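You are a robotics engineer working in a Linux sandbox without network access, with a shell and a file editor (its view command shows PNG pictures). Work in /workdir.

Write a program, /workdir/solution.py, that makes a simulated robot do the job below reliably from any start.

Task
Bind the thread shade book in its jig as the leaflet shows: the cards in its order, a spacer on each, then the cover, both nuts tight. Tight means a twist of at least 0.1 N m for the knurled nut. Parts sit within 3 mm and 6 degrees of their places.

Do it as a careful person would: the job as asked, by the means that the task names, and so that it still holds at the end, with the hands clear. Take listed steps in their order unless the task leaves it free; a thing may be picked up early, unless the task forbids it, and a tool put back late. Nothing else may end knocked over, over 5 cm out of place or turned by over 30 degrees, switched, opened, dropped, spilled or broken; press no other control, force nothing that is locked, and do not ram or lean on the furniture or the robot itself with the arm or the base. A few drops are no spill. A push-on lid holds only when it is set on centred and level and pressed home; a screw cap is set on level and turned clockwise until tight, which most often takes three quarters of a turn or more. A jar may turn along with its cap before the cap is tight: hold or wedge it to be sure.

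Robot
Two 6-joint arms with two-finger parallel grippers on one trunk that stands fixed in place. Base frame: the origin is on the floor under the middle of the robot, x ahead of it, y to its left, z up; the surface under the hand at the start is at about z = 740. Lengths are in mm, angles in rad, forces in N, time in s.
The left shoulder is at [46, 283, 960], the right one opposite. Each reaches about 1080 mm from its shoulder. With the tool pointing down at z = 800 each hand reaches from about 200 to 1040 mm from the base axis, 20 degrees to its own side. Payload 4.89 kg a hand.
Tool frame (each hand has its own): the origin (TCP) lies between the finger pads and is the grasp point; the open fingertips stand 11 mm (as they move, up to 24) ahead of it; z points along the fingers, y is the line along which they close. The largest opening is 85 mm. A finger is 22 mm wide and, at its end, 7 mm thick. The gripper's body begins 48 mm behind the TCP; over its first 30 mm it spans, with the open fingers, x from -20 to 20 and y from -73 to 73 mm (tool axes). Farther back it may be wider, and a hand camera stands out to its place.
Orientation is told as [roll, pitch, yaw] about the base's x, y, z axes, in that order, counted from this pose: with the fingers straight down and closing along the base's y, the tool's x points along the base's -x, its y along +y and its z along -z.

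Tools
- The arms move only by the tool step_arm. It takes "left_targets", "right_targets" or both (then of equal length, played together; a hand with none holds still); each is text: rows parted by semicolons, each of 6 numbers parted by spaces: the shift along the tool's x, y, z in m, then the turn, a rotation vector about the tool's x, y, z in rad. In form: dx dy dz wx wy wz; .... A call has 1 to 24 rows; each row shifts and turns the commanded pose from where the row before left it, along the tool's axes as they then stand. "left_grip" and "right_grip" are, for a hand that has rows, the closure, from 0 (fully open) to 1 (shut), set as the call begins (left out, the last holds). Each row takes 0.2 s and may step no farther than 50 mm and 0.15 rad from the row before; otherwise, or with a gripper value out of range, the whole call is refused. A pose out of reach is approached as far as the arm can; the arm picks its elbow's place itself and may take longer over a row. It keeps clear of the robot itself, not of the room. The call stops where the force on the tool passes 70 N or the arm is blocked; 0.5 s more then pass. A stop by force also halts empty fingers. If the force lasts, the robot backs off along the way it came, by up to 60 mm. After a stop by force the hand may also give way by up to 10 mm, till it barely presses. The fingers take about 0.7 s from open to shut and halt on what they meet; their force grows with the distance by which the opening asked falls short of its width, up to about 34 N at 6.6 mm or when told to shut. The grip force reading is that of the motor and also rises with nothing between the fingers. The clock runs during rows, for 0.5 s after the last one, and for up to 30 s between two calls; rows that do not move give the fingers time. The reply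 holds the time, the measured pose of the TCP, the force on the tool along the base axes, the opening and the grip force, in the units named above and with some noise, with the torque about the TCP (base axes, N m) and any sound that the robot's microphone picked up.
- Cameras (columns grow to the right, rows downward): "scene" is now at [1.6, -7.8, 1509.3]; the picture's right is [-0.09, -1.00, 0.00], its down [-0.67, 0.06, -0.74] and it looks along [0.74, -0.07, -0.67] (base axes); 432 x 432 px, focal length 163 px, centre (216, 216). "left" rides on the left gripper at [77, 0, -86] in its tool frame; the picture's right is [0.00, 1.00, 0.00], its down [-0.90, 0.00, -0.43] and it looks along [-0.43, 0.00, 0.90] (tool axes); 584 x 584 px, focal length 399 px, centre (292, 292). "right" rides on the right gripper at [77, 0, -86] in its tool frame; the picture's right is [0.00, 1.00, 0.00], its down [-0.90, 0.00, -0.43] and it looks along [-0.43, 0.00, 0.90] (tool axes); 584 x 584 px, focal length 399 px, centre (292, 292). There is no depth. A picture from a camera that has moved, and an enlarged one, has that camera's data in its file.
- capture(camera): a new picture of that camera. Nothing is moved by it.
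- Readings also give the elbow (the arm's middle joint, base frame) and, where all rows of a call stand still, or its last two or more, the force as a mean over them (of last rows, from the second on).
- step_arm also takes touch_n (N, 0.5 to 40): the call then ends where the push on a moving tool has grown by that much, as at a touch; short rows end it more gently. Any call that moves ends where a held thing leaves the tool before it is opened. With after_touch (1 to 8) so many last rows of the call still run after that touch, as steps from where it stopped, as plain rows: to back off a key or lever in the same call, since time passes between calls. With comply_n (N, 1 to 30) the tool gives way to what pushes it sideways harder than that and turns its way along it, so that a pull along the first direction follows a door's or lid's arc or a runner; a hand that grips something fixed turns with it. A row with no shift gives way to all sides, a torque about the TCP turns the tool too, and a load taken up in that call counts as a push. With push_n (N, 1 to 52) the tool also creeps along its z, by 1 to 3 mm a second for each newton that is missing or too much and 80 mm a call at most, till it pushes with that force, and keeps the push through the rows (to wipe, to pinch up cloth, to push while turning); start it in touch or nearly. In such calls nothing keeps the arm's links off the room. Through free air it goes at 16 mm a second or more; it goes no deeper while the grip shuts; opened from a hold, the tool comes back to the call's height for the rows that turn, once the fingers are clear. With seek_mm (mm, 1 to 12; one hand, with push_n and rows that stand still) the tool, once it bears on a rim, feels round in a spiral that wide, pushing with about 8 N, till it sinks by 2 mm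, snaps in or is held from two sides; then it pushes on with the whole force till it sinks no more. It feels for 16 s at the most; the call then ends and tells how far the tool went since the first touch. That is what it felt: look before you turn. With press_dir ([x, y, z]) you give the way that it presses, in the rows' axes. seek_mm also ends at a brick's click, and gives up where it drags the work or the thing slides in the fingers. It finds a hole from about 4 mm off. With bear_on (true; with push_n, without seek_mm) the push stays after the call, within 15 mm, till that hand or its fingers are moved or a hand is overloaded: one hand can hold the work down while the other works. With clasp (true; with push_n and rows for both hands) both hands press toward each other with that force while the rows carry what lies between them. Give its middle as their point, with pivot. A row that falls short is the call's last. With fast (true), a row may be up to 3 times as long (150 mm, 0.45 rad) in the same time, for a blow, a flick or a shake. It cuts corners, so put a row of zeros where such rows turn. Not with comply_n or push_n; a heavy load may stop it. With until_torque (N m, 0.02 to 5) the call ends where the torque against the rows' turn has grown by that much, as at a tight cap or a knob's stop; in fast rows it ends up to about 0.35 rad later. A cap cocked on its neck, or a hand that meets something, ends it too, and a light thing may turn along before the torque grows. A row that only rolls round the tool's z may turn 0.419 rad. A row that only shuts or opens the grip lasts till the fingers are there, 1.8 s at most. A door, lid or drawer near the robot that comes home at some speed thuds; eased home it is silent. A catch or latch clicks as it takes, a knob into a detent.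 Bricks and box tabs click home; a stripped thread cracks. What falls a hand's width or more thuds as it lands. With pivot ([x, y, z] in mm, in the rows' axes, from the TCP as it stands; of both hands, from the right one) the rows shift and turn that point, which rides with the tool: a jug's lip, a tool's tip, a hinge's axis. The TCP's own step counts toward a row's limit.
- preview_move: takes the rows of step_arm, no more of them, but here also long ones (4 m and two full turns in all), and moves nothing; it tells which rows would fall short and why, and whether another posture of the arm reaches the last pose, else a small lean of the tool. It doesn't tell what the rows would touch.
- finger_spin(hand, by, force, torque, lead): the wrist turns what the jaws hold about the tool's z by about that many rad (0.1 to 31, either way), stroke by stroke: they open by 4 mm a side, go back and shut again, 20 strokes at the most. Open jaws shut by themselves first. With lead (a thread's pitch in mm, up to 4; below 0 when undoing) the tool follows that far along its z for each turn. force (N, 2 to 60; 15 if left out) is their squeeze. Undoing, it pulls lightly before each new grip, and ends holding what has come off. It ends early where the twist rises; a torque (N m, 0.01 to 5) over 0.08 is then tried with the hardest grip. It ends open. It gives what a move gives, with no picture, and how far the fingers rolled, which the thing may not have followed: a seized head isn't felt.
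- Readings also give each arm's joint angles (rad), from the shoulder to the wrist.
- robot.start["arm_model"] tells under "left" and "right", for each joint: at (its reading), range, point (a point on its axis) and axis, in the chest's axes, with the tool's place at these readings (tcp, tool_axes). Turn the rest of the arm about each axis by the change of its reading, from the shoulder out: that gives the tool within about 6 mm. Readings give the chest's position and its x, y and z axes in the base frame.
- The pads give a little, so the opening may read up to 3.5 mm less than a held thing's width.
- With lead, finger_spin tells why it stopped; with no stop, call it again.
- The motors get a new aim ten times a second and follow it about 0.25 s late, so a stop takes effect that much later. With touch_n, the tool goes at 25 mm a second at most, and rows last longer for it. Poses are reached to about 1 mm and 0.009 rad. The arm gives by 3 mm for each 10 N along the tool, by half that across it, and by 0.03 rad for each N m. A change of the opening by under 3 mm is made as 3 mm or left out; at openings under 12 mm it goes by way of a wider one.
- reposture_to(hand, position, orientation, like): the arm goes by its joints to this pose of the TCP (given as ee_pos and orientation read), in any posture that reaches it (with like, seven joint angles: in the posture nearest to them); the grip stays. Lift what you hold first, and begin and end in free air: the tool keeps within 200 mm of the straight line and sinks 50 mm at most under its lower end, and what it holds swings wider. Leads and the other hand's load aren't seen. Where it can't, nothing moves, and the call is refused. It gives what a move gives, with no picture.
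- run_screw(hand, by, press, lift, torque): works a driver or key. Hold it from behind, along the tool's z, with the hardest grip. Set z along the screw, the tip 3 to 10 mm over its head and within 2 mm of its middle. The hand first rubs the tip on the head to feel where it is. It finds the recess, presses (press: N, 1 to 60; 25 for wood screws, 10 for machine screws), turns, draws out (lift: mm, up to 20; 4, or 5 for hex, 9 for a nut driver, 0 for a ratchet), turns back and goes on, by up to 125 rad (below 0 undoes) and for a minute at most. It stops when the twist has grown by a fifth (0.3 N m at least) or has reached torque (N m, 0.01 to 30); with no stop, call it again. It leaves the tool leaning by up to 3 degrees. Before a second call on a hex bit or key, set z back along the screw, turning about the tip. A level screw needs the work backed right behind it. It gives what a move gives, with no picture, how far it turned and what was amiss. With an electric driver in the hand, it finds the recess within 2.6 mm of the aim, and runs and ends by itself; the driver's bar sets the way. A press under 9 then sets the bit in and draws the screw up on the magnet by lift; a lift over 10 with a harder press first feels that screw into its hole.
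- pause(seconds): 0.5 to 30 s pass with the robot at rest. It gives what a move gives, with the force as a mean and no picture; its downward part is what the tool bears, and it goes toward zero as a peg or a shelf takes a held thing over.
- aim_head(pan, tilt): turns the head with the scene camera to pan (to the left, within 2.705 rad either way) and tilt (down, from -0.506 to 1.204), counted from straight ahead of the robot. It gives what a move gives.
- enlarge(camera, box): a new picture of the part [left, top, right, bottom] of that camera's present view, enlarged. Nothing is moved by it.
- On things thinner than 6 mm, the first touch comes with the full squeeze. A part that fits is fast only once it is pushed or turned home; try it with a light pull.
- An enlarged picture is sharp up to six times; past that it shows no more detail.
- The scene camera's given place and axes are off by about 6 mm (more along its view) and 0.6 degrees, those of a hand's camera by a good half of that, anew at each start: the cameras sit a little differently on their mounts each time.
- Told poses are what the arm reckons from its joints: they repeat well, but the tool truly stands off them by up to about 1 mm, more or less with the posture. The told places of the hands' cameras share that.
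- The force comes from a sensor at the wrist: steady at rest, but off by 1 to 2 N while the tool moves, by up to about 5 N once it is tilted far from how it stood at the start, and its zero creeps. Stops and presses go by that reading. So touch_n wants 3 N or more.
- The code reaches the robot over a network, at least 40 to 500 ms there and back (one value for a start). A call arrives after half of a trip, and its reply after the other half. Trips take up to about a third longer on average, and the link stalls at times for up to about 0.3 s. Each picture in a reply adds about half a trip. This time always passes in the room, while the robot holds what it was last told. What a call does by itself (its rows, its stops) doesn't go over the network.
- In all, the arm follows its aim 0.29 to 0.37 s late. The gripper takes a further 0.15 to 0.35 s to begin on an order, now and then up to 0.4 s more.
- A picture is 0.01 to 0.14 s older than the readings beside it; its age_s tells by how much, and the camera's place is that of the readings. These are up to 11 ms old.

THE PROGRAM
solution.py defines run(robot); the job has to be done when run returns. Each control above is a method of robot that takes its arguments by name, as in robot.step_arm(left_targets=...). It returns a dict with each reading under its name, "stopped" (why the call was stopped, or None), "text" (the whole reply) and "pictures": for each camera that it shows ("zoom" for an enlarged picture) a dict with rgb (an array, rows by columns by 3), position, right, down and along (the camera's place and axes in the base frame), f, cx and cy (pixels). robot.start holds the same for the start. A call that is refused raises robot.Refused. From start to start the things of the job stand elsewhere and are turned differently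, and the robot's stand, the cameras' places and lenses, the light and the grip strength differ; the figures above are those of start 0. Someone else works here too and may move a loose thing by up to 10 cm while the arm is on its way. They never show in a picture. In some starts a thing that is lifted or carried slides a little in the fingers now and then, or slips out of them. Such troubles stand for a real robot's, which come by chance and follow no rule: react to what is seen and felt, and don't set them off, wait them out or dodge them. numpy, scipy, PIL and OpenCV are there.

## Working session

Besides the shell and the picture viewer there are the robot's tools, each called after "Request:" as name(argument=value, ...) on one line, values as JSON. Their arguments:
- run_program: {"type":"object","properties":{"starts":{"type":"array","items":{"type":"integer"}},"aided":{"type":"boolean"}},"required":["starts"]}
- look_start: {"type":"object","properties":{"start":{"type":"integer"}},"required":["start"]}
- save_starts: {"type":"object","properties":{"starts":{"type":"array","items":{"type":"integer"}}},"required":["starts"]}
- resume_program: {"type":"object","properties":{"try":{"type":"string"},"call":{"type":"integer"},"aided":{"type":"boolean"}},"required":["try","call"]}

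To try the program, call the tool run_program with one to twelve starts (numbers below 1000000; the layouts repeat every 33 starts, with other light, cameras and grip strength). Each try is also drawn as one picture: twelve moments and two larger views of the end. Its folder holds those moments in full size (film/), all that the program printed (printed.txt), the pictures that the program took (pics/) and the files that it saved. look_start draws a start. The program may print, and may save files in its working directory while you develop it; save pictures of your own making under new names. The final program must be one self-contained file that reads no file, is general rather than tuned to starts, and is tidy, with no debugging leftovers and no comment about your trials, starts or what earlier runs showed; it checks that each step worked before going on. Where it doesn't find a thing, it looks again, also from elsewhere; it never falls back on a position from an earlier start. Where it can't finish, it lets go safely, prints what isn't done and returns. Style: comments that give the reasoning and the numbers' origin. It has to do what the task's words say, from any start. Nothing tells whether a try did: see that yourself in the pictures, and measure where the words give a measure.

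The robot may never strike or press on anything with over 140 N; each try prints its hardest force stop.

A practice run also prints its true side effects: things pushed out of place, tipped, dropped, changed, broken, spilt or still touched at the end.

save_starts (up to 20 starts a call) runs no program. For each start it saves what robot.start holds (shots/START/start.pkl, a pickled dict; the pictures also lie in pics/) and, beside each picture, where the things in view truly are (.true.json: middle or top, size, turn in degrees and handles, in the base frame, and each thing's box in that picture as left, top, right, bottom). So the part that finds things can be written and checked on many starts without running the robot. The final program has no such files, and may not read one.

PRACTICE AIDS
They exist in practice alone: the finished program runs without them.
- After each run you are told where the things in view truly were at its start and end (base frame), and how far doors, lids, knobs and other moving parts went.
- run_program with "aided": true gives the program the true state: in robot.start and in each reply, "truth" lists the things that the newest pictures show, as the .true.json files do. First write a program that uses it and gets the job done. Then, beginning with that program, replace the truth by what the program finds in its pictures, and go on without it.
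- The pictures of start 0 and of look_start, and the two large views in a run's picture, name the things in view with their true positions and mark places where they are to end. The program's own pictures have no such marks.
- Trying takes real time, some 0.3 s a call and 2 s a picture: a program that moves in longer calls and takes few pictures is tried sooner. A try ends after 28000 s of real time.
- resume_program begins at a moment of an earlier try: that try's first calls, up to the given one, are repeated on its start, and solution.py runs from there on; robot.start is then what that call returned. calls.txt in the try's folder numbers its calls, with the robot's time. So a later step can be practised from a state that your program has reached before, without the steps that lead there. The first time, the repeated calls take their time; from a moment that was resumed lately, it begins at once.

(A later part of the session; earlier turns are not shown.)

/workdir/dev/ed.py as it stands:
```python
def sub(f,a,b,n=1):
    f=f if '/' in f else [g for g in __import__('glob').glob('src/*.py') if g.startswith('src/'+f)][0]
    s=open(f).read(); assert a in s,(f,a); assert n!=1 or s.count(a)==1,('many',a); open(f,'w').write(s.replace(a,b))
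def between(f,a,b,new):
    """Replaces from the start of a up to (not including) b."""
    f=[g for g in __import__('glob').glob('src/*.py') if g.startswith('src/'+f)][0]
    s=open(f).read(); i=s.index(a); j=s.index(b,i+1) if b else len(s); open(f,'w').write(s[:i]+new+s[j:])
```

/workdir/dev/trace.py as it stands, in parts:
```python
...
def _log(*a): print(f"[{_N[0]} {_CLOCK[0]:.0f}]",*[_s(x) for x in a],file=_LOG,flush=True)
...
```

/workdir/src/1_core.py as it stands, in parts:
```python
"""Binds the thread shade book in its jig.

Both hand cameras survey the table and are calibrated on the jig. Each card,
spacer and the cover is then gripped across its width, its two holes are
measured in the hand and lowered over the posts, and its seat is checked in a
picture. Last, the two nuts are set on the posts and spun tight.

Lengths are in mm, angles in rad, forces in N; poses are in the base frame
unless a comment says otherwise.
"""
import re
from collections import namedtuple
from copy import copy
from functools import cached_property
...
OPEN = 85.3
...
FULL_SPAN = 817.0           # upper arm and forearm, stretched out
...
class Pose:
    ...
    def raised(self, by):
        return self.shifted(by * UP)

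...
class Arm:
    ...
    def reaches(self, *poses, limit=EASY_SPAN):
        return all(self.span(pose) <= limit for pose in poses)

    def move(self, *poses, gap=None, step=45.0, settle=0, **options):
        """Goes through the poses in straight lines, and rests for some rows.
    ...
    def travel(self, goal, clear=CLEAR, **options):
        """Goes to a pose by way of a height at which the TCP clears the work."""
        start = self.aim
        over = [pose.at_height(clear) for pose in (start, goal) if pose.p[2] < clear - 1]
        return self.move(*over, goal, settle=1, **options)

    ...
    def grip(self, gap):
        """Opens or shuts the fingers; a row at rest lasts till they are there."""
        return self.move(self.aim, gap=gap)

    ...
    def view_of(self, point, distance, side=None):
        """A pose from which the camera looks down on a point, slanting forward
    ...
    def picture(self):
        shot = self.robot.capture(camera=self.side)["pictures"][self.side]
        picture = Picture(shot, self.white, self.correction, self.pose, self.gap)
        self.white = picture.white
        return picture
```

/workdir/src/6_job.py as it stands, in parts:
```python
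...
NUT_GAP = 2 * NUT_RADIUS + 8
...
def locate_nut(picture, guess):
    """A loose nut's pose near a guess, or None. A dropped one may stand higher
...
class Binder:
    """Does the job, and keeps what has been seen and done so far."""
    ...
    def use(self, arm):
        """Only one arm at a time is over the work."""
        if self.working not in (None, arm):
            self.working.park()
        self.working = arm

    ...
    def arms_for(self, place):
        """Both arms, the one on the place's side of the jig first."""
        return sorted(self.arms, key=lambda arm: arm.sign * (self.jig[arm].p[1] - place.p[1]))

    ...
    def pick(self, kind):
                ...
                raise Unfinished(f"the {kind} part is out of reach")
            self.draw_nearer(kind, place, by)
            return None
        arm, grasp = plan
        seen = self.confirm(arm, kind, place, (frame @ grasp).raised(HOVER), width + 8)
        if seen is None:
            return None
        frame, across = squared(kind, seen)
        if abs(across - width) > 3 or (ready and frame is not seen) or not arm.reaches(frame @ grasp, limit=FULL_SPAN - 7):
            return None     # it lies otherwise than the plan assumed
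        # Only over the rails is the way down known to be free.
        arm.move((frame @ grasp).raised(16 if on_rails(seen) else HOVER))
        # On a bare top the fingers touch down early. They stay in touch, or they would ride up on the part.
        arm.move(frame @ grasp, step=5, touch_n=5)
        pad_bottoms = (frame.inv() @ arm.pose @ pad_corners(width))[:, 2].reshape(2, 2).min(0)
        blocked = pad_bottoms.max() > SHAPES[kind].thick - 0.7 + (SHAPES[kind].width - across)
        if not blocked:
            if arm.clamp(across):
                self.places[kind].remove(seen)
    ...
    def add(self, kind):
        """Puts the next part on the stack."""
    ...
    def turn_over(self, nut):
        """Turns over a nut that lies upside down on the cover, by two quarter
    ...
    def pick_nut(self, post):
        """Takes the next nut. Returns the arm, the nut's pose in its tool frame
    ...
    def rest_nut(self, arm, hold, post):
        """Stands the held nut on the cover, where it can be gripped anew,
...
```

```bash
cd /workdir && cat dev/x_ndrop.py; cat dev/x.py; cat dev/build.sh; cat dev/trace.py; cat dev/resume.py
```

```text
# drops nuts during the carry
_RNG=[None]; _LEFT={'left post':2,'right post':2}
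_set0=Binder.set_nut
def _set(self,arm,hold,post):
    if _RNG[0] is None: _RNG[0]=np.random.default_rng(int(arm.robot.start['left_ee_pos'][0]*10))
    if _LEFT[post]>0:
        _LEFT[post]-=1
        a=arm.aim; g=self.tool_at_tip(arm,post,hold).at_height(CLEAR); u=_RNG[0].uniform(0.1,1)
        way=arm._way([a.at_height(CLEAR),g],30); i=int(np.clip(u*len(way),2,len(way)-1))
        arm.move(*way[1:i]); arm.move(*way[i:i+4],gap=21); _log('  INJECT',way[i].p); arm.clamp(17.4); return False
    return _set0(self,arm,hold,post)
Binder.set_nut=_set
_ud=upside_down
def upside_down(p,n):
    r=_ud(p,n); _log('  upside_down',r); return r


def _run(robot):
    b=Binder(robot); L,R=b.arms; b.working=None
    L.correction=L.mount.inv()@Pose([75.7275, -1.3998, -90.3891],turn_of([-0.3476825, -0.3501977, 1.5367407])); L.white=np.float32([124.23809814453125, 126.9806137084961, 131.0065460205078])
    b.jig[L]=level((812.0,129.3,749.3),-0.002); b.top[L]=780.34
    R.correction=R.mount.inv()@Pose([82.0323, 3.1246, -93.5366],turn_of([-0.3511393, -0.3551252, 1.553503])); R.white=np.float32([87.34831237792969, 90.822021484375, 94.54254913330078])
    b.jig[R]=level((810.7,129.4,750.4),-0.013); b.top[R]=779.89
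    b.height=33.0; b.working=min(b.arms,key=lambda a:abs(a.pose.p[1]-470*a.sign)*-1)
    b.needed['red']-=1
    b.needed['spacer']-=1
    b.needed['yellow']-=1
    b.needed['spacer']-=1
    b.needed['green']-=1
    b.needed['spacer']-=1
    b.needed['blue']-=1
    b.needed['spacer']-=1
    b.needed['purple']-=1
    b.needed['spacer']-=1
    b.needed['cover']-=1
    b.places={k:[] for k in [*SHAPES,'nut']}
    try:
        for post in ('left post','right post'): b.fasten(post)
        print('done',b.tighten('left post',0))
    except Unfinished as e: print('Not done',e)
    for a in b.arms: a.let_go(); a.park()
cd /workdir; if [ "$1" = final ]; then cat src/*.py > solution.py; else cat src/*.py dev/trace.py $1 > solution.py; fi; python3 -m py_compile solution.py && wc -l solution.py


# ======== development tracing (not part of the final program) ========
import pickle as _pk
_LOG=open('trace.txt','w'); _PICS=[]; _CLOCK=[0]; _N=[0]
np.set_printoptions(precision=1,suppress=True,linewidth=250)
def _s(v):
    if isinstance(v,Pose): return f"<{v.p[0]:.1f},{v.p[1]:.1f},{v.p[2]:.1f} y{v.yaw:.3f} t{v.tilt:.3f}>"
    if isinstance(v,Fit): return f"{_s(v.pose)} sh {v.share:.2f}"
    if isinstance(v,Arm): return v.side[0].upper()
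    if isinstance(v,Picture): return f"pic{getattr(v,'n','')}"
    if isinstance(v,(tuple,list)): return '('+','.join(_s(x) for x in v)+')'
    if isinstance(v,dict): return '{'+' '.join(f'{_s(k)}:{_s(x)}' for k,x in v.items())+'}'
    if isinstance(v,(float,np.floating)): return f"{v:.2f}"
    return str(v)
def _log(*a): print(f"[{_N[0]} {_CLOCK[0]:.0f}]",*[_s(x) for x in a],file=_LOG,flush=True)
def _wrap(cls,name):
    f=getattr(cls,name)
    def g(self,*a,**k):
        _log('>',name,*a); r=f(self,*a,**k); _log('<',name,r,*([self.places] if name=='survey' else [self.jig,a[0].correction.p] if name=='calibrate' else [])); return r
    setattr(cls,name,g)
for _n in [n for n,f in vars(Binder).items() if callable(f) and n not in('__init__','use','views','leaflet_views','seat','arms_for','plan','next_place','bind','tip','tool_at_tip','held','sight_posts')]: _wrap(Binder,_n)
_measure=measure
def measure(picture,kind,guess,doubt,*a,**k):
    r=_measure(picture,kind,guess,doubt,*a,**k); d=guess.inv()@r.pose
    if r.share>.75 or doubt[2]<8: _log('  measure',picture,kind,r,'d',d.p,np.round(vector_of(d.R)*1e3))
    if hasattr(picture,'fits'): picture.fits.append((kind,(guess.p,guess.R),np.array(doubt),(r.pose.p,r.pose.R),r.share))
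    return r
_sight=Binder.sight_posts
def _sp(self,arm,p,*a):
    j=self.jig[arm]; _sight(self,arm,p,*a); _log('  sight',arm,p,self.jig[arm],'same' if j is self.jig[arm] else '')
Binder.sight_posts=_sp
_move=Arm.move
def _mv(self,*a,**k):
    r=_move(self,*a,**k)
    if r=='fell short': _log('  SHORT',self,a[-1],self.pose,self.span(a[-1]),self.reply['text'][:200].replace(chr(10),' '))
    return r
Arm.move=_mv
_picture=Arm.picture
def _pic(self):
    p=_picture(self); p.n=_N[0]; p.fits=[]
    _PICS.append(dict(n=p.n,side=self.side,f=p.f,c=p.centre,cam=(p.camera.p,p.camera.R),tool=(p.tool.p,p.tool.R),gap=p.gap,white=p.white,fits=p.fits)); return p
Arm.picture=_pic
class _Robot:
    def __init__(s,r):
        s.r=r; s.start=r.start; s.Refused=r.Refused
        if len(r.start.get('pictures',{}))<3:
            s.start=dict(r.start); s.start['pictures']={h:r.capture(camera=h)['pictures'][h] for h in('left','right')}
    def __getattr__(s,n):
        f=getattr(s.r,n)
        def g(**k):
            if _N[0]>900: raise SystemExit('call cap')
            _N[0]+=1; r=f(**k); _CLOCK[0]=r.get('clock',_CLOCK[0])
            h=k.get('hand') or ('left' if 'left_targets' in k else 'right')
            if n not in('capture','enlarge','aim_head'):
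                if r['stopped'] or n!='step_arm' or 'touch_n' in k or 'push_n' in k or 'sound' in r['text'] or k.get(h+'_grip')==1:
                    _log('  ',n,h[0],r[h+'_ee_pos'],'F',r[h+'_force'],'gap',r[h+'_finger_gap'],'STOP '+r['stopped'][:75] if r['stopped'] else '',*[l[:150] for l in r['text'].split('\n') if 'sound' in l or 'heard' in l])
                if n!='step_arm' or 'push_n' in k: _log('      ',{a:b for a,b in k.items() if 'targets' not in a},[l[:400] for l in r['text'].split('\n') if not l.startswith(('left_','right_','clock','chest','head'))])
            return r
        return g
_run=run
def run(robot):
    try: _run(_Robot(robot))
    finally: _pk.dump(_PICS,open('pics.pkl','wb')); _log('end')
"""usage: resume.py RUN CALL BODYFILE -> dev/x.py, which sets up Binder b as it stood at CALL and runs the body"""
exec(open('dev/off.py').read())
import re,textwrap
R=Run(sys.argv[1]); N=int(sys.argv[2]); L=[l for l in open(R.dir+'/trace.txt') if (m:=re.match(r'\[(\d+) ',l)) and int(m[1])<=N]; T=''.join(L)
out=['def _run(robot):','    b=Binder(robot); L,R=b.arms; b.working=None']
def lit(p): return f"Pose({p.p.round(4).tolist()},turn_of({vector_of(p.R).round(7).tolist()}))"
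kinds=re.findall(r'> add (\w+)',T)[:T.count('< add None')]
h=4+sum(SHAPES[k].thick for k in kinds); tops=[float(x) for x in re.findall(r'< feel_top ([\d.]+)',T)[:2]]
for A,side,top in zip('LR',('left','right'),tops):
    d=[d for d in R.info if d['side']==side and d['n']<=N][-1]
    out.append(f"    {A}.correction={A}.mount.inv()@{lit(Pose(*d['tool']).inv()@Pose(*d['cam']))}; {A}.white=np.float32({d['white'].tolist()})")
    x,y,z,w=re.findall(rf'sight {A} pic\d+ <(\S+),(\S+),(\S+) y(\S+) ',T)[-1]
    out.append(f"    b.jig[{A}]=level(({x},{y},{z}),{w}); b.top[{A}]={top+(h-4)-.11*len(kinds):.2f}")
out.append(f"    b.height={h}; b.working=min(b.arms,key=lambda a:abs(a.pose.p[1]-470*a.sign)*-1)")
for k in kinds: out.append(f"    b.needed['{k}']-=1")
open('dev/x.py','w').write('\n\n'+'\n'.join(out)+'\n'+textwrap.indent(open(sys.argv[3]).read(),'    '))
```

Request:
resume_program(try="024_start135", call=319)

```text
start 135: the program ran to its end; ended at 1313 s after 195 calls; force stops 0; side effects: none; picture: runs/030_start135/film.png
truly, at the start (base frame, mm): red shade card middle [866.0, -52.0, 761.0], turned -85.0 degrees; spine spacer middle [844.0, -265.0, 760.0], turned -90.0 degrees; yellow shade card middle [859.0, 331.0, 761.0], turned -94.0 degrees; spine spacer middle [894.0, -265.0, 760.0], turned -90.0 degrees; green shade card middle [771.0, -60.0, 761.0], turned -85.0 degrees; spine spacer middle [944.0, -264.0, 760.0], turned -90.0 degrees; blue shade card middle [669.0, 345.0, 761.0], turned -94.0 degrees; spine spacer middle [994.0, -264.0, 760.0], turned -90.0 degrees; purple shade card middle [960.0, -44.0, 761.0], turned -85.0 degrees; spine spacer middle [1044.0, -264.0, 760.0], turned -90.0 degrees; stitched cover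 middle [764.0, 338.0, 761.0], turned -94.0 degrees; knurled nut middle [942.0, 333.0, 746.0], turned -65.0 degrees; right card rest middle [866.0, -52.0, 749.0], turned -85.0 degrees; left card rest middle [764.0, 338.0, 749.0], turned -94.0 degrees; spacer rest middle [944.0, -264.0, 749.0], turned -90.0 degrees
truly, at the end (base frame, mm): stitched cover middle [812.0, 130.0, 779.0], turned -90.0 degrees; knurled nut middle [832.0, 180.0, 788.0], turned -145.0 degrees; knurled nut middle [832.0, 80.0, 788.0], turned -33.0 degrees; left card rest middle [764.0, 338.0, 749.0], turned -94.0 degrees
done True
```

```bash
cd /workdir && grep -vE 'measure|step_arm|finger_spin|sight' runs/030_start135/trace.txt | cut -c1-220 | head -120
```

```text
[0 0] > fasten left post
[0 0] > pick_nut left post
[0 0] > survey (nut)
[16 640] < survey None {spacer:() cover:() red:() yellow:() green:() blue:() purple:() nut:(<943.9,333.1,740.0 y-0.050 t0.000>,<810.7,575.5,740.0 y-0.050 t0.000>)}
[20 652]   upside_down False
[20 652] > plan_nut pic20 <943.1,332.9,740.0 y-0.050 t0.000> left post
[20 652] < plan_nut (L,<943.1,332.9,740.0 y2.267 t0.000>,<0.0,0.0,27.4 y-0.000 t3.142>)
[25 663] < pick_nut (L,<-0.2,0.0,27.4 y0.004 t3.140>,True)
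[27 666]   INJECT [943.3 332.8 822.5]
[28 667] > rest_nut L <-0.2,0.0,27.4 y0.004 t3.140> left post
[28 667] < rest_nut False
[30 670] > tighten left post 4.80
[31 672] > nut_height L left post 4.80
[32 672] < nut_height None
[32 672] < tighten False
[32 672] > pick_nut left post
[34 678]   upside_down False
[34 678] > plan_nut pic34 <809.8,574.4,740.0 y-0.050 t0.000> left post
[34 678] < plan_nut (L,<809.8,574.4,740.0 y1.918 t0.000>,<0.0,0.0,27.4 y-0.000 t3.142>)
[39 687] < pick_nut (L,<0.0,0.0,27.4 y-0.002 t3.138>,True)
[41 690]   INJECT [809.6 574.1 822.5]
[42 691] > rest_nut L <0.0,0.0,27.4 y-0.002 t3.138> left post
[42 691] < rest_nut False
[44 694] > tighten left post 4.80
[45 697] > nut_height L left post 4.80
[46 697] < nut_height None
[46 697] < tighten False
[46 697] > pick_nut left post
[46 697] > survey (nut)
[62 737] < survey None {spacer:() cover:() red:() yellow:() green:() blue:() purple:() nut:(<944.8,333.1,740.0 y-0.050 t0.000>,<810.9,575.2,740.0 y-0.050 t0.000>)}
[66 749]   upside_down False
[66 749] > plan_nut pic66 <944.1,333.5,740.0 y-0.050 t0.000> left post
[66 749] < plan_nut (L,<944.1,333.5,740.0 y2.267 t0.000>,<0.0,0.0,27.4 y-0.000 t3.142>)
[71 759] < pick_nut (L,<0.4,0.0,27.6 y-0.003 t3.137>,True)
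[71 759] > set_nut L <0.4,0.0,27.6 y-0.003 t3.137> left post
[79 773] < set_nut True
[81 775] > tighten left post 4.80
[82 777] > nut_height L left post 4.80
[83 777] < nut_height 4.16
[85 834]        {hand:left by:16 lead:0.80 torque:0.15} (fingers rolled: 16.005,strokes: 6)
[87 900]        {hand:left by:16 lead:0.80 torque:0.15} (fingers rolled: 16.005,strokes: 6)
[89 938]        {hand:left by:16 lead:0.80 torque:0.15} (fingers rolled: 6.074,strokes: 4,stopped: the twist at the wrist rose to the torque asked for)
[90 940] > nut_height L left post 0
[91 940] < nut_height -1.68
[91 940] < tighten True
[91 940] < fasten None
[91 940] > fasten right post
[91 940] > pick_nut right post
[94 948]   upside_down False
[94 948] > plan_nut pic94 <809.9,574.6,740.0 y-0.050 t0.000> right post
[94 948] < plan_nut (L,<809.9,574.6,740.0 y1.918 t0.000>,<0.0,0.0,27.4 y-0.000 t3.142>)
[99 958] < pick_nut (L,<0.3,0.0,27.4 y0.002 t3.142>,True)
[101 961]   INJECT [809.9 574.4 850. ]
[102 963] > rest_nut L <0.3,0.0,27.4 y0.002 t3.142> right post
[102 963] < rest_nut False
[104 966] > tighten right post 4.80
[105 969] > nut_height L right post 4.80
[106 969] < nut_height None
[106 969] < tighten False
[106 969] > pick_nut right post
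[106 969] > survey (nut)
[122 1009] < survey None {spacer:() cover:() red:() yellow:() green:() blue:() purple:() nut:(<811.4,576.5,740.0 y-0.050 t0.000>)}
[126 1020]   upside_down False
[126 1020] > plan_nut pic126 <810.5,575.2,740.0 y-0.050 t0.000> right post
[126 1020] < plan_nut (L,<810.5,575.2,740.0 y1.918 t0.000>,<0.0,0.0,27.4 y-0.000 t3.142>)
[131 1030] < pick_nut (L,<-0.8,0.0,27.8 y-0.000 t3.140>,True)
[133 1038]   INJECT [831.  107.6 850. ]
[134 1039] > rest_nut L <-0.8,0.0,27.8 y-0.000 t3.140> right post
[134 1039] < rest_nut False
[136 1042] > tighten right post 4.80
[137 1044] > nut_height L right post 4.80
[138 1044] < nut_height None
[138 1044] < tighten False
[138 1044] > pick_nut right post
[138 1044] > survey (nut)
[154 1082] < survey None {spacer:() cover:() red:() yellow:() green:() blue:() purple:() nut:(<831.8,110.6,782.3 y-0.050 t0.000>)}
[157 1091]   upside_down False
[157 1091] > plan_nut pic157 <830.1,109.4,782.3 y-0.050 t0.000> right post
[157 1091] < plan_nut (L,<830.1,109.4,782.3 y1.395 t0.000>,<0.0,0.0,27.4 y-0.000 t3.142>)
[163 1104] < pick_nut (L,<0.5,0.0,27.4 y-0.002 t3.140>,True)
[163 1104] > set_nut L <0.5,0.0,27.4 y-0.002 t3.140> right post
[171 1116] < set_nut True
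[173 1119] > tighten right post 4.80
[174 1120] > nut_height L right post 4.80
[175 1120] < nut_height 3.43
[177 1178]        {hand:left by:16 lead:0.80 torque:0.15} (fingers rolled: 16.005,strokes: 6)
[179 1242]        {hand:left by:16 lead:0.80 torque:0.15} (fingers rolled: 16.005,strokes: 6)
[182 1282]        {hand:left by:16 lead:0.80 torque:0.15} (fingers rolled: 6.074,strokes: 4,stopped: the twist at the wrist rose to the torque asked for)
[183 1283] > nut_height L right post 0
[184 1283] < nut_height -1.68
[184 1283] < tighten True
[184 1283] < fasten None
[184 1283] > tighten left post 0
[186 1291] > nut_height L left post 0
[187 1291] < nut_height -1.26
[189 1306]        {hand:left by:4 lead:0.80 torque:0.15} (fingers rolled: 0.0,strokes: 2,stopped: the twist at the wrist rose to the torque asked for)
[190 1308] > nut_height L left post 0
[191 1308] < nut_height -0.95
[191 1308] < tighten True
[193 1313] end
```

```bash
cd /workdir && cat src/2_pic.py src/3_find.py src/5_leaflet.py; sed -n 290,323p src/6_job.py
```

```text
# ---- Pictures ---------------------------------------------------------------

def told_pose(shot):
    axes = np.array([shot["right"], shot["down"], shot["along"]]).T
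    return Pose(shot["position"], Rotation.from_matrix(axes).as_matrix())


def gripper_boxes(gap):
    """Corners, in the tool frame, of boxes that enclose what the hand camera
    sees of its own gripper: the body, and a finger and its links on each side."""
    inner, tip = gap / 2, tip_reach(gap)
    boxes = [product((-30, 30), (-45, 45), (-75, -60.5))]
    for side in (1, -1):
        boxes.append([*product((-PAD, PAD), (side * inner, side * (inner + 7)), [tip]),
                      *product((-PAD, PAD), (side * inner, side * (inner + 15)), [tip - 39])])
        boxes.append([*product((-15, 15), (side * (inner + 1), side * (inner + 27)), [tip - 33]),
                      *product((-20, 20), (side * inner, side * (inner + 27)), [tip - 50]),
                      *product((-20, 20), (side * min(inner, 5), side * 73), [-70])])
        boxes.append([*product((-6, 6), (side * (inner + 20), side * (inner + 32)), [tip - 38]),
                      *product((-6, 6), (side * 30, side * 75), [-60, -35])])
    return [np.array(list(box), float) for box in boxes]


def ramp(values, zero, one):
    return np.clip((values - zero) / (one - zero), 0, 1)


class Picture:
    """A camera's picture with its geometry and its colour classes."""

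    def __init__(self, shot, white=None, correction=Pose(), tool=None, gap=None):
        self.rgb = shot["rgb"].astype(np.float32)
        self.f = shot["f"]
        self.centre = np.array([shot["cx"], shot["cy"]]) - 0.5
        self.camera = told_pose(shot) @ correction
        self.tool, self.gap = tool, gap
        self.white = self._table_colour() if white is None else white

    def project(self, points, camera=None):
        camera = camera or self.camera
        local = (points - camera.p) @ camera.R
        return local[..., :2] / np.maximum(local[..., 2:], 1) * self.f + self.centre

    def on_plane(self, pixels, z):
        """Where the rays of these pixels meet the height z."""
        flat = (np.asarray(pixels, float) - self.centre) / self.f
        rays = np.concatenate([flat, np.ones_like(flat[..., :1])], -1) @ self.camera.R.T
        return self.camera.p + rays * (z - self.camera.p[2]) / np.minimum(rays[..., 2:], -1e-3)

    @staticmethod
    def sample(image, pixels):
        """The image's values at an array of pixels; zero outside it."""
        count = pixels.size // 2
        grid = np.zeros((count // 256 + 1, 256, 2), np.float32)     # remap wants short rows
        grid.reshape(-1, 2)[:count] = np.clip(pixels, -9, 9999).reshape(-1, 2)
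        values = cv2.remap(image, grid, None, cv2.INTER_LINEAR).reshape(-1, *image.shape[2:])
        return values[:count].reshape(pixels.shape[:-1] + image.shape[2:])

    @cached_property
    def free(self):
        """1 where the view is clear of the own gripper and the picture's rim."""
        hidden = np.ones(self.rgb.shape[:2], np.uint8)
        hidden[2:-2, 2:-2] = 0
        if self.tool:
            for box in gripper_boxes(self.gap):
                corners = np.clip(self.project(self.tool @ box), -5000, 5000)
                cv2.fillConvexPoly(hidden, cv2.convexHull(np.int32(np.round(corners))), 1)
        return 1 - cv2.dilate(hidden, np.ones((5, 5))).astype(np.float32)

    def sees(self, points):
        return self.sample(self.free, self.project(points)) > 0.9

    def _table_colour(self):
        """The grey table fills most of the work area, so the median there
        gives the camera's colour cast."""
        grid = np.stack(np.meshgrid(np.arange(680, 1080, 5), np.arange(-700, 700, 5), [TABLE]), -1)[:, :, 0]
        colours = self.sample(self.rgb, self.project(grid))[self.sees(grid)] + 1
        cast = np.median(colours / colours.mean(1, keepdims=True), axis=0)
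        return (cast * np.median(colours.mean(1))).astype(np.float32)

    @cached_property
    def classes(self):
        """For each kind of surface, how well (0 to 1) each pixel's colour fits
        it. Shadows change the brightness a lot, so hue and saturation decide."""
        balanced = (cv2.GaussianBlur(self.rgb, (0, 0), 1.0) + 3) / (self.white + 3)
        hue, saturation, value = cv2.split(cv2.cvtColor(balanced, cv2.COLOR_RGB2HSV))

        def near(degrees, within):
            return ramp(abs((hue - degrees + 180) % 360 - 180), within + 6, within)

        vivid = ramp(saturation, 0.09, 0.17)
        pale = near(50, 20) * ramp(saturation, 0.04, 0.07) * ramp(saturation, 0.26, 0.2) * ramp(value, 0.3, 0.5)
        return {"red": near(350, 15) * vivid,
                "yellow": near(44, 10) * ramp(saturation, 0.27, 0.38),
                "green": near(128, 30) * vivid,
                "blue": near(222, 16) * vivid,
                "purple": near(272, 18) * vivid,
                "pale": pale,       # paper, the jig's plate and the spacers
                # Spacers are about as bright as the table, paper 1.4 to 2 times.
                "buff": pale * ramp(saturation, 0.1, 0.13) * ramp(value, 1.45, 1.3),
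                "dark": ramp(value, 0.8, 0.55),
                "table": ramp(saturation, 0.09, 0.05) * ramp(value, 0.3, 0.45)}
# ---- Finding things by their colours ----------------------------------------

def card_template(colour):
    blocks = np.r_[-72, BLOCK * np.arange(-2.5, 3), 72]
    return [(colour, True, dots((-26, 0), blocks, 4)),
            (colour, False, np.r_[dots([-33], blocks[::2], 4), dots((-22, -4), [-79], 4)]),
            (colour, False, np.r_[dots([8], blocks[1::2], 4), dots((-22, -4), [79], 4)]),
            ("pale", True, dots((14, 26), (-72, -60, -30, 0, 30, 60, 72), 2))]


# For each thing, groups of points in its frame that do or don't show a class.
# They lie 3 to 4 mm inside or outside its edges.
LENGTHWISE = np.linspace(-72, 72, 8)
ROUND_BOARD = np.r_[dots((-33, 33), LENGTHWISE[1::2], 3), dots((-20, 0, 20), (-79, 79), 3)]
TEMPLATES = {
    **{colour: card_template(colour) for colour in COLOURS},
    "cover": [("blue", True, np.r_[dots((-26.5, 14, 26), LENGTHWISE, 3), dots((-10, 5), (-72, 72), 3)]),
              ("blue", False, ROUND_BOARD),
              ("red", True, ring(4.5, 3, 8) + (-1.5, 51, 0))],      # the stitched flower
    "spacer": [("buff", True, dots((-5.5, 5.5), LENGTHWISE, 3)),
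               ("buff", False, dots([-11.5], LENGTHWISE, 3)),
               ("buff", False, dots([11.5], LENGTHWISE, 3)),
               ("buff", False, dots((-4, 4), (-79, 79), 3))],
    "nut": [("yellow", True, ring(5.5, NUT_HEIGHT, 8)),
            ("yellow", False, ring(14, NUT_HEIGHT / 2)),
            ("yellow", False, ring(21, NUT_HEIGHT / 2))],
    "jig": [("blue", True, dots((-26, 0, 10), LENGTHWISE, 3)),
            ("blue", False, ROUND_BOARD),
            ("pale", True, np.r_[dots((-44, 44), LENGTHWISE, 0), dots((-30, 30), (-92, 92), 0)])],
}


def likeness(picture, kind, places, turns):
    """How well (0 to 1) the picture shows the thing at each of many poses.
    Hidden points count as half right."""
    total = 1
    for name, shown, points in TEMPLATES[kind]:
        pixels = picture.project(points @ turns.transpose(0, 2, 1) + places[:, None])
        seen = picture.sample(picture.free, pixels)
        hits = picture.sample(picture.classes[name], pixels)
        total = total * (seen * (hits if shown else 1 - hits) + (1 - seen) / 2).mean(1)
    return total


def shows_colour(picture, kind, pose, share=0.4):
    """Whether this share of what shows of a thing at a pose has its main colour."""
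    name, _, points = TEMPLATES[kind][0]
    seen = (pose @ points)[picture.sees(pose @ points)]
    return len(seen) > 2 and picture.sample(picture.classes[name], picture.project(seen)).mean() > share


def climb(picture, kind, pose, spread):
    """The best-fitting pose near a guess, and its likeness. Random poses are
    drawn round the best tenth so far; spread is given along the thing's axes."""
    random = np.random.default_rng(0)
    middle, spread = np.zeros(6), np.array(spread, float)
    for _ in range(6):
        steps = middle + spread * random.normal(size=(400, 6))
        scores = likeness(picture, kind, pose @ steps[:, :3], pose.R @ turn_of(steps[:, 3:]))
        best = np.argsort(scores)[-40:]
        middle, spread = steps[best].mean(0), 1.2 * steps[best].std(0)
    return pose.nudged(middle), scores[best].mean()


def detect(picture, kind, z):
    """The things of a kind that lie about level at height z: (likeness, pose),
    the best first."""
    name, _, points = TEMPLATES[kind][0]
    centre = points.mean(0)
    spots = dots(np.arange(600, 1130, 4), np.arange(-720, 720, 4), z + centre[2])
    pixels = picture.project(spots)
    spots = spots[picture.sample(picture.classes[name] * picture.free, pixels) > 0.5]
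    if not len(spots):
        return []
    turn = {"nut": 0.1, "spacer": np.pi}.get(kind, 2 * np.pi)
    yaws = np.arange(-turn / 2, turn / 2, 0.12)
    scores = np.array([likeness(picture, kind, spots - R @ centre, np.tile(R, (len(spots), 1, 1)))
                       for R in about("z", yaws[:, None])])
    yaws, scores = yaws[scores.argmax(0)], scores.max(0)
    found, spread = [], (3, 3, 0, 0, 0, 0) if kind == "nut" else (3, 4, 6, 0, 0, 0.05)
    while scores.max() > 0.3:
        best = scores.argmax()
        guess = level(spots[best], yaws[best]) @ Pose(-centre)
        # A long part looks much the same when it is shifted lengthwise, a card by one block.
        shifts = (0, -BLOCK, BLOCK) if kind in SHAPES else (0,)
        pose, score = max((climb(picture, kind, guess @ Pose((0, shift, 0)), spread) for shift in shifts),
                          key=lambda result: result[1])
        found.append((score, pose))
        reach = (15, 15) if kind == "nut" else (12, 110) if kind == "spacer" else (45, 110)
        scores[(abs(guess.inv() @ spots - centre)[:, :2] < reach).all(1)] = 0
    return sorted(found, key=lambda item: -item[0])


# ---- The leaflet ------------------------------------------------------------
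# Its frame lies in the middle of the sheet, with x into it. Places on it are
# those of a rectified picture: mm to the right of the middle, and up from the
# lower edge.

def on_sheet(places):
    right, up = np.array(places, float).T
    return np.c_[0 * up, -right, up - 150]


# The big dark drawings (the book from above and aslant, the back board, the
# cover), and bare paper round them.
TEMPLATES["leaflet"] = [
    ("dark", True, on_sheet([*product((19, 70, 130, 186), (18, 50)), (19, 75), (100, 75), (186, 75)])),
    ("dark", True, on_sheet([(-158, 62), (-146, 78), (-100, 60), (-47, 54), (-192, 219), (-186, 228),
                             (-122, 204), (-118, 212), (17, 148), (23, 156), (77, 136), (84, 142)])),
    ("dark", False, on_sheet([*product((6, 198), (18, 35, 50, 75)), *product((120, 150, 180), [87])])),
    ("dark", False, on_sheet([(-176, 50), (-150, 24), (-90, 80), (-30, 45), (-188, 205), (-155, 234),
                              (-140, 194), (-110, 228), (45, 163), (75, 156)])),
]


def find_leaflet(picture):
    """The leaflet's pose, or None. It stands behind the work, faces the robot
    and leans back by 30 degrees."""
    places = np.array(list(product((1130, 1190, 1250), np.arange(-500, 500, 8), TABLE + np.arange(60, 200, 8))))
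    guesses = []
    for yaw in np.arange(-0.48, 0.5, 0.12):
        axes = about("z", yaw) @ about("y", np.pi / 6)
        scores = likeness(picture, "leaflet", places, np.tile(axes, (len(places), 1, 1)))
        guesses.append((scores.max(), Pose(places[scores.argmax()], axes)))
    pose = max(guesses, key=lambda item: item[0])[1]
    for _ in range(2):
        pose, score = climb(picture, "leaflet", pose, (25, 4, 4, 0.03, 0.02, 0.04))
    return pose if score > 0.6 else None


def card_order(picture, leaflet):
    """The cards' colours in the leaflet's steps 2 to 6, or None if unclear.
    The steps stand four to a row. Each draws its new card over the faded stack,
    so a band along the upper of its two rows of threads is read."""
    band = (np.linspace((-90, 236), (-60, 229), 12) + np.linspace((0, -7), (0, 7), 8)[:, None]).reshape(-1, 2)
    order = []
    for step in range(1, 6):
        pixels = picture.project(leaflet @ on_sheet(band + (102.7 * (step % 4 - 1), -88 * (step // 4))))
        shares = sorted((picture.sample(picture.classes[colour], pixels).mean(), colour) for colour in COLOURS)
        if shares[-1][0] > max(0.15, 1.5 * shares[-2][0]):
            order.append(shares[-1][1])
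    return order if sorted(order) == sorted(COLOURS) else None


        doubt = np.r_[10, 10, 0.4, 0.002, 0.002, 0.05, 4, 4, 6, 0.01, 0.01, 0.01]
        corners = dots((-29, 29), (-HALF_LENGTH, HALF_LENGTH), BOARD_THICK)
        shown = [picture.project(climb(picture, "jig", jig, (8, 8, 5, 0, 0, 0.03))[0] @ corners)
                 for picture in pictures]

        def cost(steps):
            pose, change = jig.nudged((steps * doubt)[:6]), (steps * doubt)[6:]
            misses = [picture.project(pose @ corners, picture.camera.nudged(change)) - pixels
                      for picture, pixels in zip(pictures, shown)]
            return np.r_[np.ravel(misses) / 3, steps]

        start = least_squares(cost, np.zeros(12), loss="soft_l1").x
        result = fit(pictures, "jig", jig, doubt, start, reach=4)
        if result.share < 0.7:
            return False
        arm.correction = arm.correction @ result.correction
        pictures[-1].camera = pictures[-1].camera @ result.correction
        self.jig[arm] = level(result.pose.p, result.pose.yaw)
        self.sight_posts(arm, pictures[-1])
        self.top[arm] = self.feel_top(arm)
        return True

    def sight_posts(self, arm, picture, which="posts"):
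        """Updates the jig's pose from the posts' tips. What the arm reckons is
        off by up to 1 mm with its posture, so this is done near the one in
        which it threads."""
        result = fit([picture], which, self.jig[arm], np.array([0.5, 0.5, 0.2, 0, 0, 0.005]), reach=1.5)
        if result.share > 0.85:
            self.jig[arm] = result.pose

    def survey(self, kinds):
        """Finds the loose things of these kinds anew: the likeliest sightings,
        as many as are still needed, leaving out what is on the posts."""
        found = {kind: [] for kind in kinds}
```

```bash
cd /workdir && cat src/4_fit.py; cat src/*.py > /tmp/f.py; python3 -m pyflakes /tmp/f.py 2>&1 | head; awk 'length>120{print FILENAME": "FNR": "length}' src/*.py; nproc
```

```text
# ---- Measuring things by their edges ----------------------------------------
# A thing's walls are rows of x, y, the outward direction (two numbers), bottom,
# top and a flag for the walls of holes.

def wall(start, end, count, bottom, top):
    """A straight wall with the material on its left."""
    start, end = np.array(start, float), np.array(end, float)
    along = unit(end - start)
    points = start + ((np.arange(count) + 0.5) / count)[:, None] * (end - start)
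    return np.c_[points, np.tile([along[1], -along[0], bottom, top, 0], (count, 1))]


def round_wall(x, y, radius, count, top):
    """A round wall; with a radius below zero, that of a hole."""
    out = ring(1, 0, count)[:, :2]
    return np.c_[(x, y) + radius * out, out, np.tile([0, top, radius < 0], (count, 1))]


def part_walls(kind):
    width, thick, hole_x = SHAPES[kind]
    x, y = width / 2, HALF_LENGTH - 0.15
    bare = THREADS_X + 3 if kind in COLOURS else 1.5 - x    # where the bare ends begin
    walls = [wall((x, 2 - y), (x, y - 2), 20, 0, thick),
             wall((x - 1.5, y), (bare, y), 8, 0, thick), wall((bare, -y), (x - 1.5, -y), 8, 0, thick),
             *(round_wall(hole_x, end, -HOLE_RADIUS, 20, thick) for end in (-HOLE_Y, HOLE_Y))]
    if kind not in COLOURS:
        return np.vstack(walls + [wall((-x, y - 2), (-x, 2 - y), 20, 0, thick)])
    for middle in BLOCK * np.arange(-3.5, 4):
        low, high = middle - 8.15, middle + 8.15
        walls += [wall((THREADS_X, low), (THREADS_X, high), 2, thick, THREADS_TOP),
                  wall((-x, high), (-x, low), 2, 0, THREADS_TOP),
                  wall((0, high), (-x, high), 1, thick, THREADS_TOP),
                  wall((-x, low), (0, low), 1, thick, THREADS_TOP)]
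    return np.vstack(walls)


WALLS = {
    **{kind: part_walls(kind) for kind in SHAPES},
    "nut": round_wall(0, 0, NUT_RADIUS, 32, NUT_HEIGHT),
    # The back board's long sides, and its ends between the jig's corner brackets.
    "jig": np.vstack([wall((29 * s, -56 * s), (29 * s, 56 * s), 20, 1.7, 3.9) for s in (1, -1)]
                     + [wall((10 * s, 74.8 * s), (-10 * s, 74.8 * s), 8, 1.7, 3.9) for s in (1, -1)]),
}
TIPS = {"posts": (-1, 1), "right post": (-1,), "left post": (1,)}      # the signs of their y


def post_outline(eye, bottom, ends=(-1, 1)):
    """The posts' flanks from a height up, and the far side of their tips,
    which are chamfered down to a radius of 1.5 mm over the last 2 mm."""
    points, along = [], []
    for foot in dots([HOLE_X], HOLE_Y * np.array(ends), 0):
        sight = (foot - eye) * (1, 1, 0) / (eye[2] - POST_HEIGHT)
        for angle in np.linspace(-np.pi / 2, np.pi / 2, 9):
            out = about("z", angle) @ unit(sight)
            rims = [POST_RADIUS * out + (POST_HEIGHT - 2) * UP, 1.5 * out + POST_HEIGHT * UP]
            points.append(foot + max(rims, key=lambda rim: rim @ out + rim[2] * (sight @ out)))
            along.append(np.cross(UP, out))
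        for side, z in product((1, -1), np.linspace(bottom, POST_HEIGHT - 3, 6)):
            points.append(foot + side * POST_RADIUS * unit(np.cross(UP, sight)) + z * UP)
            along.append(UP)
    return np.array(points), np.array(along), np.ones(len(points), bool)


def outline(kind, eye):
    """Points on a thing's outline as seen from an eye in its frame, the
    outline's direction there, and whether they belong to a hole or post.

    A wall that faces the eye ends at its bottom edge, any other at its top
    edge. Where much of a facing wall shows, its two edges are easily mixed up,
    so it is left out.
    """
    if kind in TIPS:
        return post_outline(eye, POST_HEIGHT - 6, TIPS[kind])
    x, y, out_x, out_y, bottom, top, key = WALLS[kind].T
    shown = ((eye[0] - x) * out_x + (eye[1] - y) * out_y) / max(eye[2], 1) * (top - bottom)
    lines = np.c_[x, y, np.where(shown > 0, bottom, top)], np.c_[-out_y, out_x, 0 * x], key > 0
    if kind == "jig":
        return [np.concatenate(pair) for pair in zip(lines, post_outline(eye, 8))]
    return [line[shown < 0.6] for line in lines]


def find_edges(picture, points, along, reach):
    """Looks up to reach mm to either side of outline points for the picture's
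    edge. Returns its pixels, its normals, and where one was found."""
    pixels = picture.project(points)
    tangent = unit(picture.project(points + 0.1 * along) - pixels)
    normal = tangent[:, ::-1] * (1, -1)
    reach = np.clip(reach * picture.f / norm(points - picture.camera.p), 1.5, 20)[:, None]
    offsets = np.arange(-reach.max() - 3, reach.max() + 3, 0.5)
    lines = pixels[:, None] + offsets[:, None] * normal[:, None]
    profile = sum(picture.sample(picture.rgb, lines + k * tangent[:, None]) for k in (-1, 0, 1)) / 3
    slope = 2 * norm(gaussian_filter1d(profile, 1.5, axis=1, order=1))      # grey levels a pixel
    peak = (slope >= np.roll(slope, 1, 1)) & (slope >= np.roll(slope, -1, 1)) & (slope > 2.5)
    merit = (peak * np.sqrt(slope) * np.exp(-(offsets / reach) ** 2) * (abs(offsets) <= reach)
             * (picture.sample(picture.free, lines) > 0.9))
    best, rows = merit.argmax(1).clip(1, len(offsets) - 2), np.arange(len(points))
    before, at, after = (slope[rows, best + k] for k in (-1, 0, 1))
    offset = offsets[best] + 0.25 * (before - after) / np.minimum(before - 2 * at + after, -1e-6)
    return pixels + offset[:, None] * normal, normal, merit[rows, best] > 0


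Fit = namedtuple("Fit", "pose share correction")


def fit(pictures, kind, guess, doubt, start=None, reach=3.0):
    """Fits a thing's outline to the edges in pictures of one camera.

    doubt is the guess's standard deviation along and about its own axes; with
    six more numbers, the camera's place on its mount is fitted too. The share
    tells how much of the visible outline lies within a pixel of an edge; holes
    or posts make up half of it.
    """
    steps = np.zeros(len(doubt)) if start is None else start    # in units of doubt

    def state(steps):
        change = np.r_[steps * doubt, np.zeros(12 - len(doubt))]
        return guess.nudged(change[:6]), Pose().nudged(change[6:])

    def misses(steps):
        pose, correction = state(steps)
        return np.concatenate([((picture.project(pose @ points, picture.camera @ correction) - edge)
                                * normal).sum(1) for picture, points, edge, normal in matches])

    def cost(steps):
        miss = misses(steps)
        return np.r_[np.sign(miss) * np.sqrt(np.log1p((miss / soft) ** 2)) * soft / 0.3, steps]

    for reach in np.geomspace(reach, 0.7, 5):
        pose, correction = state(steps)
        matches, keys, visible = [], [], []
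        for picture in pictures:
            seen = copy(picture)
            seen.camera = picture.camera @ correction
            points, along, key = outline(kind, pose.inv() @ seen.camera.p)
            edge, normal, found = find_edges(seen, pose @ points, along @ pose.R.T, reach)
            matches.append((picture, points[found], edge[found], normal[found]))
            keys += list(key[found])
            visible += list(key[seen.sees(pose @ points) | found])
        soft = reach        # misses over this many pixels count less and less
        steps = least_squares(cost, steps, max_nfev=6).x
    met = np.array(keys, bool)[abs(misses(steps)) < 1]
    shares = [(met == flag).sum() / max(visible.count(flag), 8) for flag in set(key)]
    pose, correction = state(steps)
    return Fit(pose, np.mean(shares), correction)


def measure(picture, kind, guess, doubt, tries=25):
    """The best fit round a guess. It starts from the guess, then from where
    the colours put the thing, then at random, till one explains the edges."""
    doubt, random = np.array(doubt), np.random.default_rng(0)
    best = fit([picture], kind, guess, doubt, reach=2)
    for attempt in range(tries):
        if best.share > 0.88:
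            break
        start = random.normal(size=6)
        if attempt == 0:
            step = guess.inv() @ climb(picture, kind, guess, 1.5 * doubt)[0]
            start = np.r_[step.p, vector_of(step.R)] / np.maximum(doubt, 1e-6)
        best = max(best, fit([picture], kind, guess, doubt, start), key=lambda result: result.share)
    return best


python3.13: No module named pyflakes
src/6_job.py: 440: 123
2
```

```bash
cd /workdir && cat > dev/unused.py <<'E'
import ast,re,glob
s=''.join(open(f).read() for f in sorted(glob.glob('src/*.py'))); t=ast.parse(s)
names=set()
for n in ast.walk(t):
    if isinstance(n,(ast.FunctionDef,ast.ClassDef)): names.add(n.name)
    if isinstance(n,ast.Name) and isinstance(n.ctx,ast.Store): names.add(n.id)
    if isinstance(n,ast.alias): names.add(n.asname or n.name)
    if isinstance(n,ast.Attribute) and isinstance(n.ctx,ast.Store): names.add(n.attr)
    if isinstance(n,ast.arg): names.add(n.arg)
print([n for n in names if len(re.findall(r'\b'+n+r'\b',s))<2])
for f in ast.walk(t):
    if isinstance(f,ast.FunctionDef):
        st={n.id for n in ast.walk(f) if isinstance(n,ast.Name) and isinstance(n.ctx,ast.Store)}|{a.arg for a in f.args.args}
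        ld={n.id for n in ast.walk(f) if isinstance(n,ast.Name) and isinstance(n.ctx,ast.Load)}
        if st-ld-{'_','self'}: print(f.name,st-ld-{'_','self'})
E
python3 dev/unused.py
python3 - <<'E'
exec(open('dev/ed.py').read())
sub('6','''        if abs(across - width) > 3 or (ready and frame is not seen) or not arm.reaches(frame @ grasp, limit=FULL_SPAN - 7):
            return None     # it lies otherwise than the plan assumed
''','''        as_planned = abs(across - width) < 3 and (frame is seen or not ready)
        if not (as_planned and arm.reaches(frame @ grasp, limit=FULL_SPAN - 7)):
            return None
''')
between('1','"""Binds the thread','import re','''"""Binds the thread shade book in its jig.

The order of the cards is read off the leaflet. Both hand cameras are calibrated
on the jig and survey the table. Each card, spacer and the cover is gripped
across its width, measured in the hand and lowered with its two holes over the
posts; its seat is then checked by touch and by sight. Last, the two nuts are
set on the posts and spun tight. A part that has been moved, has slid in the
fingers or has dropped is looked for and taken up again.

Lengths are in mm, angles in rad, forces in N; poses are in the base frame
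unless a comment says otherwise.
"""
''')
E
head -20 src/1_core.py; cat dev/ed.py
cat > dev/x_flip.py <<'E'


# turns the second nut upside down on the cover first
_fasten0=Binder.fasten
def _fasten(self,post):
    if post=='right post':
        for _ in range(3):
            taken=self.pick_nut(post)
            if taken: break
        if taken:
            arm,hold,ready=taken
            ok=self.rest_nut(arm,hold,post); arm.grip(NUT_GAP); arm.move(arm.aim.raised(20),step=10)
            if ok:
                place=self.places['nut'][0]; arm=self.arms_for(place)[0]; self.use(arm)
                arm.travel(arm.view_of(place.p,220),gap=OPEN); nut=locate_nut(arm.picture(),place)
                _log('  INJECT flip',nut)
                if nut is not None: self.turn_over(nut)
    return _fasten0(self,post)
Binder.fasten=_fasten
_ud=upside_down
def upside_down(p,n):
    r=_ud(p,n); _log('  upside_down',r); return r
E
sh dev/build.sh dev/x_flip.py
```

```text
['__matmul__']
"""Binds the thread shade book in its jig.

The order of the cards is read off the leaflet. Both hand cameras are calibrated
on the jig and survey the table. Each card, spacer and the cover is gripped
across its width, measured in the hand and lowered with its two holes over the
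posts; its seat is then checked by touch and by sight. Last, the two nuts are
set on the posts and spun tight. A part that has been moved, has slid in the
fingers or has dropped is looked for and taken up again.

Lengths are in mm, angles in rad, forces in N; poses are in the base frame
unless a comment says otherwise.
"""
import re
from collections import namedtuple
from copy import copy
from functools import cached_property
from itertools import chain, product

import cv2
import numpy as np
def sub(f,a,b,n=1):
    f=f if '/' in f else [g for g in __import__('glob').glob('src/*.py') if g.startswith('src/'+f)][0]
    s=open(f).read(); assert a in s,(f,a); assert n!=1 or s.count(a)==1,('many',a); open(f,'w').write(s.replace(a,b))
def between(f,a,b,new):
    """Replaces from the start of a up to (not including) b."""
    f=[g for g in __import__('glob').glob('src/*.py') if g.startswith('src/'+f)][0]
    s=open(f).read(); i=s.index(a); j=s.index(b,i+1) if b else len(s); open(f,'w').write(s[:i]+new+s[j:])
1646 solution.py
```

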